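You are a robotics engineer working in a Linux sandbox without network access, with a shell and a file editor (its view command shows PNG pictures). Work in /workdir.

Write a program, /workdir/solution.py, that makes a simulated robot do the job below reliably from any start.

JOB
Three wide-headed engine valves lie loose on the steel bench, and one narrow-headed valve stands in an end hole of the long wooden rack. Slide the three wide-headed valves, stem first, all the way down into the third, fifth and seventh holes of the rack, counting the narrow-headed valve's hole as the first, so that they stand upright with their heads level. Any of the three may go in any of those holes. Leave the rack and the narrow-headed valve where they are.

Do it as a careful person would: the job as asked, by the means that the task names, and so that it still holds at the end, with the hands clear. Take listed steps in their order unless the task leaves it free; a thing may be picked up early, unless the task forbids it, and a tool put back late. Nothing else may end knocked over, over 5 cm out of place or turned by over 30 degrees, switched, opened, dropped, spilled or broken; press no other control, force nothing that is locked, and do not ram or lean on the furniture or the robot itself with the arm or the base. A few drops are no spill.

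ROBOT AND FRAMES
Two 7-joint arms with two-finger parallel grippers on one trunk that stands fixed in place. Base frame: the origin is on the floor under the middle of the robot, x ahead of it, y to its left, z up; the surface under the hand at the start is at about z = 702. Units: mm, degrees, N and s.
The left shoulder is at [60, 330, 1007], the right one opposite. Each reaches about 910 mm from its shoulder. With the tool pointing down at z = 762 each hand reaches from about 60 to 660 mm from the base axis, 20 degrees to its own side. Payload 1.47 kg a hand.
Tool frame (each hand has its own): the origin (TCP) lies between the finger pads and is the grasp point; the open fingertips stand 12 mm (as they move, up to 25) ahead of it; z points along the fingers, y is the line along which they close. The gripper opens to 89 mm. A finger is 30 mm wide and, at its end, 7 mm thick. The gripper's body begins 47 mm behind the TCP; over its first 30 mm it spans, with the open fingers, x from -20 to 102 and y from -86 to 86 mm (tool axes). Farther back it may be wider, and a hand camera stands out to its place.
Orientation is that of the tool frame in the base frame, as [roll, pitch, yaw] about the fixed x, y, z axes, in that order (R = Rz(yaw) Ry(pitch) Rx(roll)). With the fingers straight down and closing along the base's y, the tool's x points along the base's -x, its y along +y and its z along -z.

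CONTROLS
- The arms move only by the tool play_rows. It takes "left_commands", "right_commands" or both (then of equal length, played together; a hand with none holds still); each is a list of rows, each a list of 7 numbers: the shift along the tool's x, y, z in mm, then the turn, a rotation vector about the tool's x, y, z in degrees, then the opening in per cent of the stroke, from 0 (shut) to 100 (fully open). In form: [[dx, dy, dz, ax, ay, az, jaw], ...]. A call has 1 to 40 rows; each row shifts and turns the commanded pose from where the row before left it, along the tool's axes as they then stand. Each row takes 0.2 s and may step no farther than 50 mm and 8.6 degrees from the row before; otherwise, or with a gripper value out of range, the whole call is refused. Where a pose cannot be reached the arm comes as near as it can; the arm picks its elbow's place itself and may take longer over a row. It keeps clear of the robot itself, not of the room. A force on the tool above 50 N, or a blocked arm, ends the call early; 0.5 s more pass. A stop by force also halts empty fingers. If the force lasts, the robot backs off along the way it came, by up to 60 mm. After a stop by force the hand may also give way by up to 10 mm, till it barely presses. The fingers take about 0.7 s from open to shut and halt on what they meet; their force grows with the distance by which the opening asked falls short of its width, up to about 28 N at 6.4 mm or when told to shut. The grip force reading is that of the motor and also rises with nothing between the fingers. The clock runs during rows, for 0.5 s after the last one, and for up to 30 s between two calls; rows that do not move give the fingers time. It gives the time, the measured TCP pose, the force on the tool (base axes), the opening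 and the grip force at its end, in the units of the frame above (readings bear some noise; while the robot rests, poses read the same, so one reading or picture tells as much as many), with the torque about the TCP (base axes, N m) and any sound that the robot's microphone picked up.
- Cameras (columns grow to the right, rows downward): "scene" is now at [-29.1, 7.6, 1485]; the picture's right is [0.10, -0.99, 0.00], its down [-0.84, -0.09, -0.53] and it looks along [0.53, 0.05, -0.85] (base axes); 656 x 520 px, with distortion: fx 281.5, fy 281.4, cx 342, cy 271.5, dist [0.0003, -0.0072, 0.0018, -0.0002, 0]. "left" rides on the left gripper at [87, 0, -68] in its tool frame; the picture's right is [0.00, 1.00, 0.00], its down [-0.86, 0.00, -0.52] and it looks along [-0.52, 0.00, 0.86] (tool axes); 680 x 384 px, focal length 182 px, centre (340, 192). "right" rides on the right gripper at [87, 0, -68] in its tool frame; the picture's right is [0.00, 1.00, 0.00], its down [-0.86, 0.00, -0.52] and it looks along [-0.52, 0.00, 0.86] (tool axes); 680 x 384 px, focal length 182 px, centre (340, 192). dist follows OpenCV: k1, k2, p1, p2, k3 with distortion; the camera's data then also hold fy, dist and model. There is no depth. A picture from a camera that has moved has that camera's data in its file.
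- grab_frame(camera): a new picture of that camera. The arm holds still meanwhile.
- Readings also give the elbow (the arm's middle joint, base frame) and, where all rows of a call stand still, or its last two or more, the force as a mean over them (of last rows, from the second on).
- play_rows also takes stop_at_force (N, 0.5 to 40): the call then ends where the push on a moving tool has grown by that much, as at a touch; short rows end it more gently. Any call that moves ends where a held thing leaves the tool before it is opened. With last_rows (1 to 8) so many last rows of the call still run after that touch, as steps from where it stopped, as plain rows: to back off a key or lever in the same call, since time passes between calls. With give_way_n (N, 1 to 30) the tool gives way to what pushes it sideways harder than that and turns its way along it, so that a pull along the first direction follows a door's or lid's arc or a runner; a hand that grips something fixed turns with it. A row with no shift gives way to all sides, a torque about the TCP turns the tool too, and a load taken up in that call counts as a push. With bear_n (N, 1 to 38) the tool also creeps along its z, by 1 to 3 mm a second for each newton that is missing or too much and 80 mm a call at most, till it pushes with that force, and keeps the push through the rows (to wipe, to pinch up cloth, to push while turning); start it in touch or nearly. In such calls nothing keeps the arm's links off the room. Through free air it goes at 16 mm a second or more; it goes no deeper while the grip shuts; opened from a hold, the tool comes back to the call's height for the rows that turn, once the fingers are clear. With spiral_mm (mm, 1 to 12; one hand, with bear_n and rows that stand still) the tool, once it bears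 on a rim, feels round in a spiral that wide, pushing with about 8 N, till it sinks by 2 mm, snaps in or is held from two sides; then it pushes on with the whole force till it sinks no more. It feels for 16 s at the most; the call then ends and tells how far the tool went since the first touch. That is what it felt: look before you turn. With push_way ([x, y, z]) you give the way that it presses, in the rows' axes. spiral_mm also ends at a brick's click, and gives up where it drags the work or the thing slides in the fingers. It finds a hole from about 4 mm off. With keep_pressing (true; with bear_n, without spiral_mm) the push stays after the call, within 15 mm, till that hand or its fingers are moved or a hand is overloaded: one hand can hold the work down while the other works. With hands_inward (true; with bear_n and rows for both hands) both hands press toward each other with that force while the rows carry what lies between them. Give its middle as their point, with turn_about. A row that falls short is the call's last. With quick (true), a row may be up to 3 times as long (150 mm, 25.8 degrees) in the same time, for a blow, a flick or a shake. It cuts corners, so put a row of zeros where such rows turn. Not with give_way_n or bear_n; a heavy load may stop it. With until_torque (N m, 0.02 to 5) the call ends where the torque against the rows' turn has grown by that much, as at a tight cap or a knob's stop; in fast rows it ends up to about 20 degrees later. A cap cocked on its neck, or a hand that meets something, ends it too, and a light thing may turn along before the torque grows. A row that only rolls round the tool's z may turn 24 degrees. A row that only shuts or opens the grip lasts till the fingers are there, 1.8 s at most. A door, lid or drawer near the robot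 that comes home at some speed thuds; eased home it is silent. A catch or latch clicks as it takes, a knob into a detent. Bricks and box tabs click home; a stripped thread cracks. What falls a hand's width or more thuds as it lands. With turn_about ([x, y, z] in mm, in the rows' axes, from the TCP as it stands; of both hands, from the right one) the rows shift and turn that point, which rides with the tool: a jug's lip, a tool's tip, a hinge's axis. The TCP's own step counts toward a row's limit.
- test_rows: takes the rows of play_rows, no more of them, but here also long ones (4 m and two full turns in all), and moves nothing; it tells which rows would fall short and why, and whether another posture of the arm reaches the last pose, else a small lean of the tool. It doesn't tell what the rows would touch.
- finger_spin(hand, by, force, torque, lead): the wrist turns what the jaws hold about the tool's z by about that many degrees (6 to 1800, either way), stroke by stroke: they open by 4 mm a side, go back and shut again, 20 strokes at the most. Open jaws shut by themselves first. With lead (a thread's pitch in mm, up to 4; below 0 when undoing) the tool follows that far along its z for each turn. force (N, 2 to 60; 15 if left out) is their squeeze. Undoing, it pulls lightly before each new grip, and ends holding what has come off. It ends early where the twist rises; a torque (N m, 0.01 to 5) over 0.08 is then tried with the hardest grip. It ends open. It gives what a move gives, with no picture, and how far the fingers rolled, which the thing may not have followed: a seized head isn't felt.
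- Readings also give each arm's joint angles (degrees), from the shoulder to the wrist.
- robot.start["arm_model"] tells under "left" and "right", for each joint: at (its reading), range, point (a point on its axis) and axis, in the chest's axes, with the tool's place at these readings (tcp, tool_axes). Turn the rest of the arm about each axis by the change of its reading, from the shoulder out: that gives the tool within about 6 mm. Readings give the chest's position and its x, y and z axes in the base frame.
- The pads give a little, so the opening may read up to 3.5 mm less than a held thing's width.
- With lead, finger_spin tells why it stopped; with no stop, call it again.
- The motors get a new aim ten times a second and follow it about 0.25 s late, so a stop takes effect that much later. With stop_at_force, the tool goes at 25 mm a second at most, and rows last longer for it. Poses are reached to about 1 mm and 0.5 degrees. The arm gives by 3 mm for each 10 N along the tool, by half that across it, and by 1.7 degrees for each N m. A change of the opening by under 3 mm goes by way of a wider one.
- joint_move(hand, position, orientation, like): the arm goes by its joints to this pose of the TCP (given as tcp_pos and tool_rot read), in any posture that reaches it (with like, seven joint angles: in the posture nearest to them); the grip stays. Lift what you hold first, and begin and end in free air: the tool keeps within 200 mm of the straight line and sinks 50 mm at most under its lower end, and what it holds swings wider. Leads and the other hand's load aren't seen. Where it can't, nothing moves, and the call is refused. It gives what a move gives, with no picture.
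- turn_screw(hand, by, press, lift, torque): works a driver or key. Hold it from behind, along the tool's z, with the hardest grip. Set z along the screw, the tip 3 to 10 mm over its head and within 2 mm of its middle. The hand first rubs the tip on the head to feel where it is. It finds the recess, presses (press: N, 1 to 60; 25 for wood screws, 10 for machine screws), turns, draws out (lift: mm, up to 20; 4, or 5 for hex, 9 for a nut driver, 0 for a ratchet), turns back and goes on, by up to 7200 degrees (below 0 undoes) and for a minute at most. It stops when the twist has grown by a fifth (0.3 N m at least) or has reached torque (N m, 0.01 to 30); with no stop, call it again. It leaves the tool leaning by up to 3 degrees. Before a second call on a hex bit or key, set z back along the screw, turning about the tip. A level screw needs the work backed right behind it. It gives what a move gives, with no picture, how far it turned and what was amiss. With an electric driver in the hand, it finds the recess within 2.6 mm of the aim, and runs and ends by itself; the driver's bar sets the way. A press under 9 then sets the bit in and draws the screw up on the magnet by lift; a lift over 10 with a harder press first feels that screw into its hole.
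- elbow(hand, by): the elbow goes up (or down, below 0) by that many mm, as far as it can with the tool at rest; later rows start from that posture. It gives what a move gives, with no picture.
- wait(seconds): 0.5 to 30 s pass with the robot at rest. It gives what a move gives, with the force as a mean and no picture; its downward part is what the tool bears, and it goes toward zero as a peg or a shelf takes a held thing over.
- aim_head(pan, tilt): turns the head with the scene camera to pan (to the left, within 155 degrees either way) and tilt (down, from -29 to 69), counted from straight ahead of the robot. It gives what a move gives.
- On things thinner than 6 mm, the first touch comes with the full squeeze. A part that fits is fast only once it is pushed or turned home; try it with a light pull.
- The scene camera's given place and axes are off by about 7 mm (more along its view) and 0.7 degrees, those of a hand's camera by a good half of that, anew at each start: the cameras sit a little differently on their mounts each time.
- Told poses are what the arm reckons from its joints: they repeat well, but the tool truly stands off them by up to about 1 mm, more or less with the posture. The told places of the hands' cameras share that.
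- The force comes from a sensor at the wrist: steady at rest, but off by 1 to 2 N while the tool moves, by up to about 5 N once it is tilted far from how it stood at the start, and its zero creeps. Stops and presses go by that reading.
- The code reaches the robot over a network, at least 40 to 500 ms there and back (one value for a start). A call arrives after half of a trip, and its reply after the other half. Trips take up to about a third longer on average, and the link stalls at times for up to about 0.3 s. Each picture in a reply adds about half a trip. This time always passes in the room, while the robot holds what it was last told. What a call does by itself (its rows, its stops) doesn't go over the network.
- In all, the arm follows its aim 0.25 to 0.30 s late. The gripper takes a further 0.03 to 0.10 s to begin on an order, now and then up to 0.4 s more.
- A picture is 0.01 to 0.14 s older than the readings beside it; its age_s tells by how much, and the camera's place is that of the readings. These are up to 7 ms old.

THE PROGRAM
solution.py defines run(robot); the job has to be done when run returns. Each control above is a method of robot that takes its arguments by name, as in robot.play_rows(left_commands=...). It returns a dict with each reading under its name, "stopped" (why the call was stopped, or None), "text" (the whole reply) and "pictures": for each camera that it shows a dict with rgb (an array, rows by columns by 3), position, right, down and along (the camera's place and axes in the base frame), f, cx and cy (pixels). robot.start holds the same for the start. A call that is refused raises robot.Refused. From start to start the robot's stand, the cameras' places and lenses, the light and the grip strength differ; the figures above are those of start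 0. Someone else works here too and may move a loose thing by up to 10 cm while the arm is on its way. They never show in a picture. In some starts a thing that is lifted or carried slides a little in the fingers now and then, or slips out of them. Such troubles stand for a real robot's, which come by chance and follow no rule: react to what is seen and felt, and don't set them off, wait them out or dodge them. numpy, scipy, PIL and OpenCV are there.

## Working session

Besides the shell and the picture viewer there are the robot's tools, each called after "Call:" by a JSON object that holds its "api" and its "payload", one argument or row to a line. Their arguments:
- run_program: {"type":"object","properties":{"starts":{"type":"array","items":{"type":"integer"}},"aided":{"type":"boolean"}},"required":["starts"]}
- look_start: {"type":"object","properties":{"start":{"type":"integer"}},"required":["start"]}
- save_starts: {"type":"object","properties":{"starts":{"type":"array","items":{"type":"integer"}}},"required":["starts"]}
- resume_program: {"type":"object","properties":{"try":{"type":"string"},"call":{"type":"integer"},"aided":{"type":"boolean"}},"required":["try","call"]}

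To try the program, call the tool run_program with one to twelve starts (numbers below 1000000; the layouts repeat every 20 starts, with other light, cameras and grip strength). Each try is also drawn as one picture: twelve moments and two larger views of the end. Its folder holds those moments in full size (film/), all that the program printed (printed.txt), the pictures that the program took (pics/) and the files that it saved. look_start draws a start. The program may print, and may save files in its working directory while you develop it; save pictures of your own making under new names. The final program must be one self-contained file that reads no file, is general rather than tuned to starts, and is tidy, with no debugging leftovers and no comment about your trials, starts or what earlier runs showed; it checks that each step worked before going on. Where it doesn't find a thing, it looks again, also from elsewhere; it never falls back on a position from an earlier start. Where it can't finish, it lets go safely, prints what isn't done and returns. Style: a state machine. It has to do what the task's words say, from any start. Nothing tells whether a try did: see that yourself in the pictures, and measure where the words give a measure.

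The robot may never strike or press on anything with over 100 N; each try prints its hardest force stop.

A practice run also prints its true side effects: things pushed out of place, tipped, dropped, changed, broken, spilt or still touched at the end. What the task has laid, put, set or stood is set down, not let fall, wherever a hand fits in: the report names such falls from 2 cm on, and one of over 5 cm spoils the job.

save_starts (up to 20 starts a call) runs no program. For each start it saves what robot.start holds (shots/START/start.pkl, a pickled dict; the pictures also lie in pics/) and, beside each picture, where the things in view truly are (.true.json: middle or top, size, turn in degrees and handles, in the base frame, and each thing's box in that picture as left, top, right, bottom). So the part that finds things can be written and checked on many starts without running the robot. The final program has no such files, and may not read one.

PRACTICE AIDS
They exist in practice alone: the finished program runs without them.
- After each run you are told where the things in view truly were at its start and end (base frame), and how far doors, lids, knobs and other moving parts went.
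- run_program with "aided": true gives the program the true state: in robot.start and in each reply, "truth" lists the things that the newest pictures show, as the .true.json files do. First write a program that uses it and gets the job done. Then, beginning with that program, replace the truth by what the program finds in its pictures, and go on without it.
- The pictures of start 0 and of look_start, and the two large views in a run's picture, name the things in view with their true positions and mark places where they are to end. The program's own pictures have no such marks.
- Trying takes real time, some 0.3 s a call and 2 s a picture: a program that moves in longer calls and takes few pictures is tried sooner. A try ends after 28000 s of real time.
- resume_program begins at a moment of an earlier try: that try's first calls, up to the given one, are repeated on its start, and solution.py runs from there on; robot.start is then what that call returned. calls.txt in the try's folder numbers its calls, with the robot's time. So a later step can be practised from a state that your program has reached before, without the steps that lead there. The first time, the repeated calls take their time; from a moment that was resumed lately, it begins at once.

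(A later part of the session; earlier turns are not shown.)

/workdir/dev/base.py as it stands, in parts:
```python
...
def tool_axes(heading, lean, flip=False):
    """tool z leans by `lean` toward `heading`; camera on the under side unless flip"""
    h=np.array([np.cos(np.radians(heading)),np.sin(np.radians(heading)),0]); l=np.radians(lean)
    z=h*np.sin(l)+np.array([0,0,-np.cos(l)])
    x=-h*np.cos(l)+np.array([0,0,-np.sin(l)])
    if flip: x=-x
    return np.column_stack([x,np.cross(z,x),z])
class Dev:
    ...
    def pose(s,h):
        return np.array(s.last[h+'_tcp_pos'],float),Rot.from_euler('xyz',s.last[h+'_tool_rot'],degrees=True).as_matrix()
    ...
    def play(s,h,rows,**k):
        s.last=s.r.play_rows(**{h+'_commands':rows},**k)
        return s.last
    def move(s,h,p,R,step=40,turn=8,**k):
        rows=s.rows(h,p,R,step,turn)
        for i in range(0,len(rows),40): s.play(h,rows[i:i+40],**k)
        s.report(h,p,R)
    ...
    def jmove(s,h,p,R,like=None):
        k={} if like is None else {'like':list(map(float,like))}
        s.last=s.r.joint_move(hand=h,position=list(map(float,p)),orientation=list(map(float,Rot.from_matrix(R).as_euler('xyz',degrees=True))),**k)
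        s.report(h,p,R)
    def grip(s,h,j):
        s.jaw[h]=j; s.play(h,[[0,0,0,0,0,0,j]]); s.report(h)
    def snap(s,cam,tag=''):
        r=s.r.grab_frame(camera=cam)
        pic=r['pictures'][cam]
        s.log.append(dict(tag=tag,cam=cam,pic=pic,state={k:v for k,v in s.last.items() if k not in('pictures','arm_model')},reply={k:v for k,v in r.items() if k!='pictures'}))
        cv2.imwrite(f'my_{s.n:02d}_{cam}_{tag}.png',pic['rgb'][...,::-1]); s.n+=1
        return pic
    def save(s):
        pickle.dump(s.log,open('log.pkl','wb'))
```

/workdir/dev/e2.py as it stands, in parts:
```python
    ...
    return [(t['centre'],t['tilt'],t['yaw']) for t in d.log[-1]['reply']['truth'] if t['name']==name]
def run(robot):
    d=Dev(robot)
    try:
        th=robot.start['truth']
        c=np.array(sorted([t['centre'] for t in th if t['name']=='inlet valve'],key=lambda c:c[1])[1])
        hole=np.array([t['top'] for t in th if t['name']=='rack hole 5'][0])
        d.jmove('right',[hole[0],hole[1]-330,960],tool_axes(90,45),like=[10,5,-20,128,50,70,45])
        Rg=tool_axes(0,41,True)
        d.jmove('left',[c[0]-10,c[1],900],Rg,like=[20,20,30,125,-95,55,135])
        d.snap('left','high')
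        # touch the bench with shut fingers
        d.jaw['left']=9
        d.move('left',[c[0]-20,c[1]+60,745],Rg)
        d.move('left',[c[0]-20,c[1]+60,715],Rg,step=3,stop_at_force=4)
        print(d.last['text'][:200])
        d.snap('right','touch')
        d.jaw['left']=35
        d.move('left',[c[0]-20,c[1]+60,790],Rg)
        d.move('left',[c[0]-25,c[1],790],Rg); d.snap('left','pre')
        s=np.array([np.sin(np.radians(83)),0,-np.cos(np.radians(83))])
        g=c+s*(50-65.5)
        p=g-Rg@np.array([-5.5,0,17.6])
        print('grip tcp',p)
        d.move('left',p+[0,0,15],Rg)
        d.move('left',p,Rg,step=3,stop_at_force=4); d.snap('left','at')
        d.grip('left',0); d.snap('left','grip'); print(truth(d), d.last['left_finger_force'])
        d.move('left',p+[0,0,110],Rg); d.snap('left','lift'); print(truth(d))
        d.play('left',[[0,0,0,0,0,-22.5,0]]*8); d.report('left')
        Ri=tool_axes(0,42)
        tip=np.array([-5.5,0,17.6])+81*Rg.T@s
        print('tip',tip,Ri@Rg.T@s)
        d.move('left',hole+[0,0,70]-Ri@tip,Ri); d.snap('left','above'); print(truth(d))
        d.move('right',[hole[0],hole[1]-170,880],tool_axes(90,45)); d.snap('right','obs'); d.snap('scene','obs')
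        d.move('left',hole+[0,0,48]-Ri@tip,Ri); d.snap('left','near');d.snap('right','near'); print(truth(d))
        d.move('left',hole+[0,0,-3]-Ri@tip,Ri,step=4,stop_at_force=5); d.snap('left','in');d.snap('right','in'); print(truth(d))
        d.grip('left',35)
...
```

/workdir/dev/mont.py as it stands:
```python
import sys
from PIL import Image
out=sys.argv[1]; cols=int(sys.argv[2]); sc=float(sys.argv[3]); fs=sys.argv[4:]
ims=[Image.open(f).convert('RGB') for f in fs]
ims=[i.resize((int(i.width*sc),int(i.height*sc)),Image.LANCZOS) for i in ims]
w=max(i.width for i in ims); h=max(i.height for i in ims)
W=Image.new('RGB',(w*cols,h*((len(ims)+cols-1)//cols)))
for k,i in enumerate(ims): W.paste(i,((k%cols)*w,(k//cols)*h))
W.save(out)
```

```bash
cd /workdir/runs/003_start0; head -14 printed.txt | cut -c1-260; python3 /workdir/dev/mont.py /tmp/a.png 2 1 my_0[0-5]*.png
```

```text
t=4.8 right [ 480.2 -406.3  960. ] err [ 0.2 -0.3  0. ] 0.08 J=[-8.1, 8.7, -23.6, 114.2, 40.2, 87.5, 44.9] F=[0.0, 0.0, 0.1] open=88.8 stop=None pics=[]
t=10.6 left [343.8 -53.  900.1] err [-0.2  0.   0.1] 0.18 J=[57.6, -0.1, 7.6, 136.6, -61.8, 42.5, 112.4] F=[-1.1, -0.7, -0.4] open=88.8 stop=None pics=[]
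t=12.4 left [334.5   7.3 745. ] err [0.5 0.3 0. ] 0.18 J=[55.6, 17.6, 4.9, 142.8, -95.6, 36.4, 149.0] F=[-1.3, -1.1, -0.8] open=8.8 stop=None pics=[]
t=14.5 left [333.9   6.9 730.7] err [-0.1 -0.1 15.7] 0.15 J=[55.6, 20.5, 4.9, 141.7, -98.0, 36.8, 151.9] F=[-1.4, -0.9, 0.0] open=8.8 stop=stopped in row 7 (left hand): the force on the tool changed by as much as was asked; the commanded pose now lies on the r
clock: 14.5
left_tcp_pos: [333.9, 6.9, 730.7]
left_tool_rot: [-179.8, -41.0, -0.1]
left_ft_force: [-1.4, -0.9, 0.0]
left_moment: [0.09, -0.18, 0.09]
left_opening: 8.8
left_finger_force: 0.1
left_joint
t=15.8 left [333.9   7.9 789.8] err [-0.1  0.9 -0.2] 0.17 J=[54.5, 8.6, 5.9, 145.8, -87.0, 35.6, 138.7] F=[-1.1, -0.7, -0.6] open=30.8 stop=None pics=[]
t=16.9 left [329.5 -53.3 789.7] err [ 0.5 -0.3 -0.3] 0.30 J=[57.1, 15.8, 9.0, 135.8, -80.0, 39.7, 135.5] F=[-1.0, -0.3, -0.6] open=30.8 stop=None pics=[]
```

View /tmp/a.png

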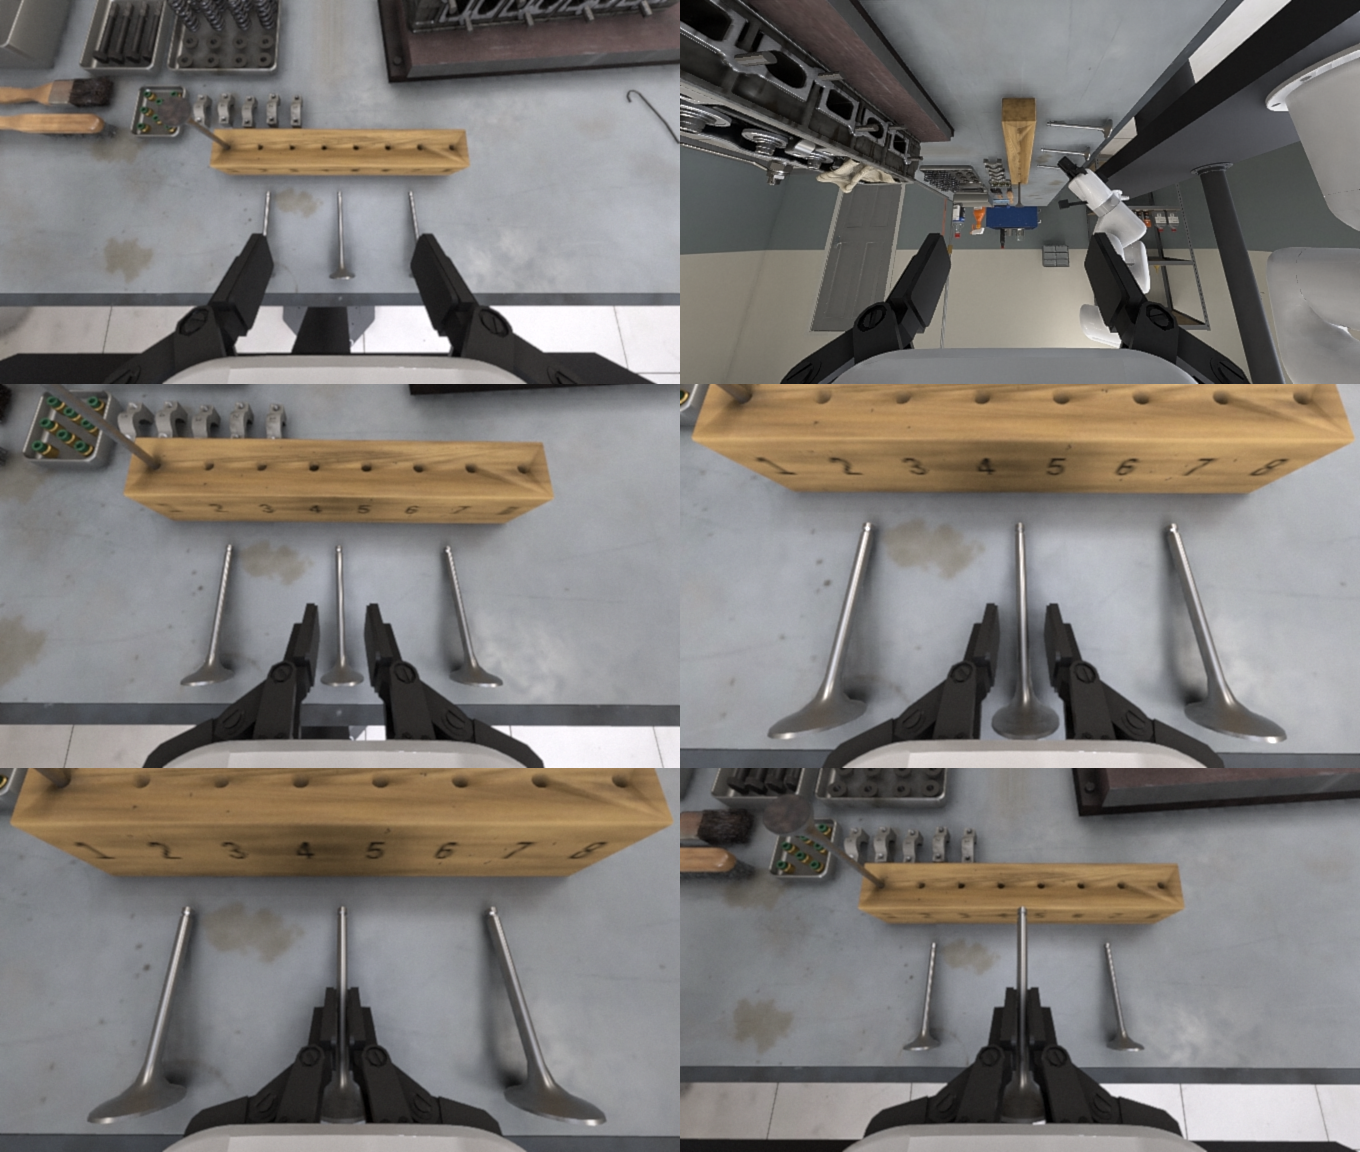

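```bash
cd /workdir/dev; python3 - <<'EOF'
s=open('e2.py').read()
s=s.replace("-22.5,0]]*8","22.5,0]]*8")
a=s.index("        # touch the bench"); b=s.index("        d.jaw['left']=35")
s=s[:a]+s[b:]
s=s.replace("        d.move('left',[c[0]-20,c[1]+60,790],Rg)\n","")
s=s.replace("def run(robot):","def run(robot):\n    np.set_printoptions(precision=1,suppress=True)")
open('e2.py','w').write(s)
EOF
cat base.py e2.py > ../solution.py
```

```text
(no output)
```

Call:
{"api": "run_program", "payload": {
  "starts": [0],
  "aided": true
}}

```text
start 0: the program ran to its end; ended at 31 s after 27 calls; force stops 0; side effects: none; picture: runs/004_start0/film.png
truly, at the start (base frame, mm): inlet valve middle [354.0, 67.0, 714.0], turned -64.0 degrees; rack hole 3 top [480.0, 20.0, 710.0], turned 180.0 degrees; inlet valve middle [354.0, -53.0, 714.0], turned -64.0 degrees; rack hole 5 top [480.0, -76.0, 710.0], turned 180.0 degrees; inlet valve middle [354.0, -173.0, 714.0], turned -64.0 degrees; rack hole 7 top [480.0, -172.0, 710.0], turned 180.0 degrees; exhaust valve middle [480.0, 116.0, 775.0], turned 180.0 degrees; cam bearing cap middle [565.0, 193.0, 713.0], turned -178.0 degrees; cam bearing cap middle [568.0, 151.0, 713.0], turned -179.0 degrees; valve stem seal middle [565.0, 246.0, 712.0], turned 180.0 degrees; valve stem seal middle [534.0, 246.0, 712.0], turned 180.0 degrees; valve stem seal middle [596.0, 246.0, 712.0], turned 180.0 degrees; valve stem seal middle [549.0, 270.0, 712.0], turned 180.0 degrees; cam bearing cap middle [563.0, 109.0, 713.0], turned 179.0 degrees; valve stem seal middle [581.0, 270.0, 712.0], turned 180.0 degrees; seal tray middle [565.0, 270.0, 709.0], turned 180.0 degrees
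truly, at the end (base frame, mm): inlet valve middle [354.0, 67.0, 714.0], turned -64.0 degrees; rack hole 3 top [480.0, 20.0, 710.0], turned 180.0 degrees; inlet valve middle [484.0, -76.0, 776.0], turned 158.0 degrees; rack hole 5 top [480.0, -76.0, 710.0], turned 180.0 degrees; inlet valve middle [354.0, -173.0, 714.0], turned -64.0 degrees; rack hole 7 top [480.0, -172.0, 710.0], turned 180.0 degrees; wooden valve rack middle [480.0, -52.0, 727.0], turned 180.0 degrees; exhaust valve middle [480.0, 116.0, 775.0], turned 180.0 degrees; cam bearing cap middle [565.0, 25.0, 713.0], turned 180.0 degrees; cam bearing cap middle [567.0, 67.0, 713.0], turned 179.0 degrees; cam bearing cap middle [563.0, 109.0, 713.0], turned 179.0 degrees; cream rag middle [752.0, -221.0, 838.0], its own corners [[763.0, -170.0, 820.0], [694.0, -195.0, 843.0], [739.0, -261.0, 815.0], [801.0, -225.0, 834.0]], 53% lying open; cam bearing cap middle [568.0, 151.0, 713.0], turned -179.0 degrees; cam bearing cap middle [565.0, 193.0, 713.0], turned -178.0 degrees; cylinder head middle [804.0, -385.0, 806.0], turned -174.0 degrees; spring retainer middle [668.0, 137.0, 710.0], turned 180.0 degrees
truly, parts that move: fourth valve guide slides from 0 (shut) to 1 (open) mm: 0 at the start, 0 to 0 on the way, 0 at the end; fifth valve guide slides from 0 (shut) to 1 (open) mm: 0 at the start, 0 to 0 on the way, 0 at the end; third valve guide slides from 0 (shut) to 1 (open) mm: 0 at the start, 0 to 0 on the way, 0 at the end; sixth valve guide slides from 0 (shut) to 1 (open) mm: 0 at the start, 0 to 0 on the way, 0 at the end; second valve guide slides from 0 (shut) to 1 (open) mm: 0 at the start, 0 to 0 on the way, 0 at the end
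None pics=[]
grip tcp [331.2 -53.  732.8]
t=13.4 left [331.2 -52.6 747.4] err [-0.   0.4 -0.4] 0.10 J=[59.6, 23.1, 6.0, 133.4, -86.2, 39.0, 142.7] F=[-1.2, -0.6, -0.6] open=30.8 stop=None pics=[]
t=15.1 left [331.  -52.5 732.4] err [-0.2  0.5 -0.4] 0.38 J=[59.8, 25.7, 5.7, 132.5, -89.0, 38.7, 146.0] F=[-1.0, -0.5, -0.7] open=30.8 stop=None pics=[]
t=16.5 left [331.1 -52.8 733.1]  J=[59.8, 25.6, 5.7, 132.6, -89.0, 38.7, 145.9] F=[-0.8, -0.8, 0.0] open=7.6 stop=None pics=[]
[([354.0, 67.0, 714.0], 83, -64.0), ([354.0, -53.0, 714.0], 83, -68.0), ([354.0, -173.0, 714.0], 83, -64.0)] 28.0
t=18.0 left [331.3 -52.6 841.8] err [ 0.1  0.4 -1. ] 0.25 J=[57.4, 7.4, 9.0, 137.3, -70.5, 40.8, 124.2] F=[-1.1, -0.6, -1.2] open=7.6 stop=None pics=[]
[([354.0, 67.0, 714.0], 83, -64.0), ([354.0, -54.0, 824.0], 83, -69.0), ([354.0, -173.0, 714.0], 83, -64.0)]
t=20.5 left [331.8 -53.5 843.1]  J=[51.4, 7.5, 15.1, 137.1, -70.8, 41.4, -55.8] F=[-0.6, -0.7, -1.2] open=7.6 stop=None pics=[]
tip [48.7  0.  77.8] [ 0.  0. -1.]
t=22.0 left [463.3 -76.8 870.1] err [-0.8 -0.8 -0.3] 0.13 J=[47.5, 17.0, 5.5, 120.8, -71.1, 35.9, -69.7] F=[-1.2, -0.8, -1.2] open=7.6 stop=None pics=[]
[([354.0, 67.0, 714.0], 83, -64.0), ([481.0, -76.0, 846.0], 0, 163.0), ([354.0, -173.0, 714.0], 83, -64.0)]
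t=24.0 right [ 479.6 -245.4  879.7] err [-0.4  0.6 -0.3] 0.10 J=[3.3, 5.7, -11.9, 132.5, 52.9, 63.5, 47.3] F=[0.0, -0.4, 0.0] open=88.8 stop=None pics=[]
t=25.3 left [463.9 -76.2 848.3] err [-0.2 -0.2 -0.1] 0.24 J=[47.8, 19.5, 4.7, 120.6, -74.7, 34.6, -65.4] F=[-1.2, -1.0, -1.4] open=7.6 stop=None pics=[]
[([354.0, 67.0, 714.0], 83, -64.0), ([481.0, -76.0, 824.0], 0, 163.0), ([354.0, -173.0, 714.0], 83, -64.0)]
t=28.3 left [464.2 -76.2 815.9] err [ 0.1 -0.2 18.5] 0.42 J=[48.4, 23.9, 3.8, 119.8, -80.2, 33.5, -59.2] F=[-0.3, -1.2, -0.5] open=7.2 stop=stopped in row 10 (left hand): the force on the tool changed by as much as was asked; the commanded pose now lies on the row's line, as far along as the tool got pics=[]
[([354.0, 67.0, 714.0], 83, -64.0), ([481.0, -76.0, 776.0], 3, 158.0), ([354.0, -173.0, 714.0], 83, -64.0)]
t=30.0 left [464.  -76.3 815.9]  J=[48.4, 24.0, 3.9, 119.6, -79.5, 34.0, -60.0] F=[-0.9, -0.9, -0.5] open=30.4 stop=None pics=[]
t=31.2 left [393.7 -75.7 816. ] err [-0.3  0.6  0.1] 0.29 J=[52.8, 18.4, 7.3, 127.5, -78.7, 38.2, -54.0] F=[-0.8, -0.9, -0.9] open=30.4 stop=None pics=[]
[([354.0, 67.0, 714.0], 83, -64.0), ([484.0, -76.0, 776.0], 5, 158.0), ([354.0, -173.0, 714.0], 83, -64.0)]
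```

```bash
cd /workdir/runs/004_start0; python3 /workdir/dev/mont.py /tmp/a.png 2 1 my_*left_above.png my_*right_obs.png my_*left_near.png my_*right_near.png my_*left_in.png my_*right_in.png; python3 -c "
import pickle
L=pickle.load(open('log.pkl','rb'))
for e in L:
    if e['tag']=='in': print(e['state']['text']); break
"
```

```text
clock: 28.3
left_tcp_pos: [464.2, -76.2, 815.9]
left_tool_rot: [-179.5, 42.2, -179.7]
left_ft_force: [-0.3, -1.2, -0.5]
left_moment: [0.05, -0.21, 0.09]
left_opening: 7.2
left_finger_force: 28.1
left_joint angles: [48.4, 23.9, 3.8, 119.8, -80.2, 33.5, -59.2]
left_elbow: [167.9, 203.0, 1254.0]
right_tcp_pos: [479.8, -246.2, 879.9]
right_tool_rot: [-179.8, 45.0, -90.0]
right_ft_force: [-0.2, 0.0, 0.1]
right_moment: [0.01, -0.02, -0.04]
right_opening: 88.8
right_finger_force: 0.0
right_joint angles: [3.2, 5.6, -12.0, 132.5, 52.9, 63.5, 47.3]
right_elbow: [139.7, -336.0, 1294.1]
left joints allow a turn about the tool's z of: [110.0, -240.0]
chest position: [-0.1, -0.1, 1007.0]
chest axes: [[1.0, 0.0, 0.0], [0.0, 1.0, 0.0], [0.0, 0.0, 1.0]]
head pan, tilt: [6.0, 57.9]
stopped in row 10 (left hand): the force on the tool changed by as much as was asked; the commanded pose now lies on the row's line, as far along as the tool got
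```

View /tmp/a.png

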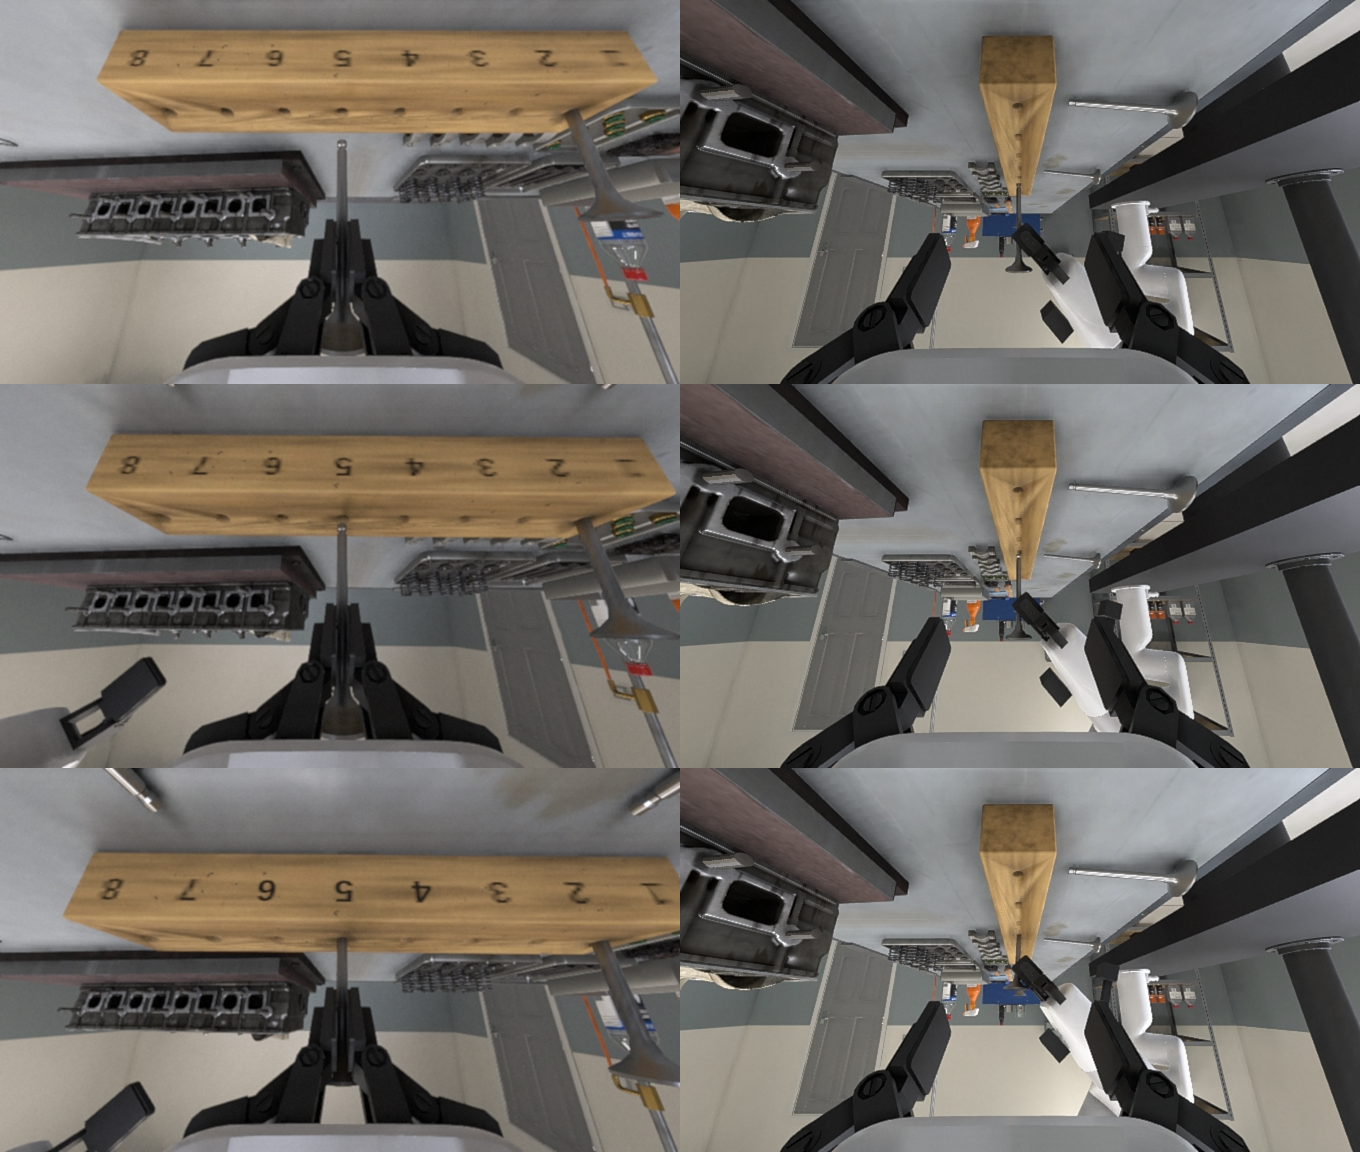

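```bash
cd /workdir/dev; cat > e3.py <<'EOF'
import builtins
LOG=open('log.txt','w')
def print(*a): builtins.print(*a,file=LOG,flush=True)
def valves(r): return [t for t in r['truth'] if t['name']=='inlet valve']
def run(robot):
    np.set_printoptions(precision=1,suppress=True)
    d=Dev(robot); d.report=lambda *a,**k:None
    def inhand(h,tag):
        p,R=d.pose(h); vs=valves(d.last)
        if not vs: print(tag,'not seen'); return np.array([99.,99,99])
        v=min(vs,key=lambda t:np.linalg.norm(t['centre']-p))
        c=R.T@(v['centre']-p); a=np.radians(42)
        rel=np.array([c[0]*np.sin(a)+c[2]*np.cos(a),c[0]*np.cos(a)-c[2]*np.sin(a),c[1]])-[24.9,-15.9,0]
        print(f"  {tag} t={d.last['clock']} along/normal/y",rel,'c',v['centre'],'tilt',v['tilt'],'open',d.last[h+'_opening'],d.last[h+'_finger_force'],'J',d.last[h+'_joint angles'],d.last['stopped'])
        return rel
    try:
        th=robot.start['truth']
        cs=sorted([t['centre'] for t in th if t['name']=='inlet valve'],key=lambda c:-c[1])
        holes=[np.array([t['top'] for t in th if t['name']==f'rack hole {i}'][0]) for i in (3,5,7)]
        Rg=tool_axes(0,41,True); Ri=tool_axes(0,42); cur=None
        for c,hole in zip(cs,holes):
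            c=np.array(c)
            h,o,sg=('right','left',1) if c[1]>20 else ('left','right',-1)
            Ro=tool_axes(-90*sg,20)
            if cur!=h:
                if cur: 
                    p,R=d.pose(cur); d.move(cur,[400,330*sg,970],R)
                d.jaw[o]=100
                d.jmove(o,[hole[0],330*sg,980],Ro,like=[10,5,-20,128,50,70,45])
                d.jmove(h,[c[0]-10,c[1]-60*sg,930],Rg,like=[20,20,30,125,-95,55,135])
                cur=h
            d.jaw[h]=45
            d.move(h,[c[0]+20,c[1],880],Rg); d.snap(h,'high')
            d.move(h,[c[0]-25,c[1],790],Rg); d.snap(h,'pre')
            vs=[t for t in valves(d.log[-1]['reply']) if t['tilt']>45]
            print('valves',[(t['centre'],t['yaw']) for t in vs],[(t['centre'],t['yaw']) for t in d.log[-1]['reply']['truth'] if 'rack' in t['name'] and 'centre' in t])
            c=np.array(min(vs,key=lambda t:np.linalg.norm(t['centre']-c))['centre'])
            s=np.array([np.sin(np.radians(83)),0,-np.cos(np.radians(83))])
            p=c+s*(50-65.5)-Rg@np.array([-5.5,0,17.6])
            d.move(h,p+[0,0,15],Rg)
            d.move(h,p,Rg,step=5,stop_at_force=4); d.snap(h,'at')
            d.grip(h,0); d.snap(h,'grip'); inhand(h,'grip')
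            d.move(h,p+[0,0,40],Rg); inhand(h,'lift40')
            d.move(h,p+[0,0,90],Rg); inhand(h,'lift90')
            d.play(h,[[0,0,0,0,0,-22.5*sg,0]]*8); d.snap(h,'rolled'); rel=inhand(h,'rolled')
            if np.linalg.norm(rel)<40:
                tip=np.array([-5.5,0,17.6])+81*Rg.T@s
                q,_=d.pose(h); d.move(h,[q[0],q[1],875],Ri)
                d.move(h,hole+[0,0,75]-Ri@tip,Ri); d.snap(h,'above'); rel=inhand(h,'above')
                d.move(o,[hole[0],hole[1]+130*sg,930],Ro); d.snap(o,'obs'); rel=inhand(h,'obs')
            if np.linalg.norm(rel)<40:
                off=np.array([rel[1],0,0])*(abs(rel[1])>2)
                d.move(h,hole+off+[0,0,52+max(0,rel[0])]-Ri@tip,Ri); d.snap(h,'near');d.snap(o,'near'); inhand(h,'near')
                d.move(h,hole+off+[0,0,-3]-Ri@tip,Ri,step=4,stop_at_force=4); d.snap(h,'in');d.snap(o,'in'); inhand(h,'in')
                d.grip(h,45); inhand(h,'open')
                q,_=d.pose(h)
                d.move(h,q+[-60,0,0],Ri); d.snap(h,'out'); d.snap(o,'out'); inhand(h,'out')
                d.move(o,[hole[0],330*sg,980],Ro)
            else:
                print('LOST'); d.snap('scene','lost'); d.move(o,[hole[0],330*sg,980],Ro)
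            q,_=d.pose(h)
            d.move(h,[min(q[0],400),q[1],920],Ri)
            d.play(h,[[0,0,0,0,0,22.5*sg,45]]*8)
        d.move(h,[400,-50,900],Rg); d.snap(h,'end'); d.snap('scene','end')
        print([(t['centre'],t['tilt']) for t in valves(d.log[-1]['reply'])])
    finally:
        d.save()
EOF
cat base.py e3.py > ../solution.py
```

```text
(no output)
```

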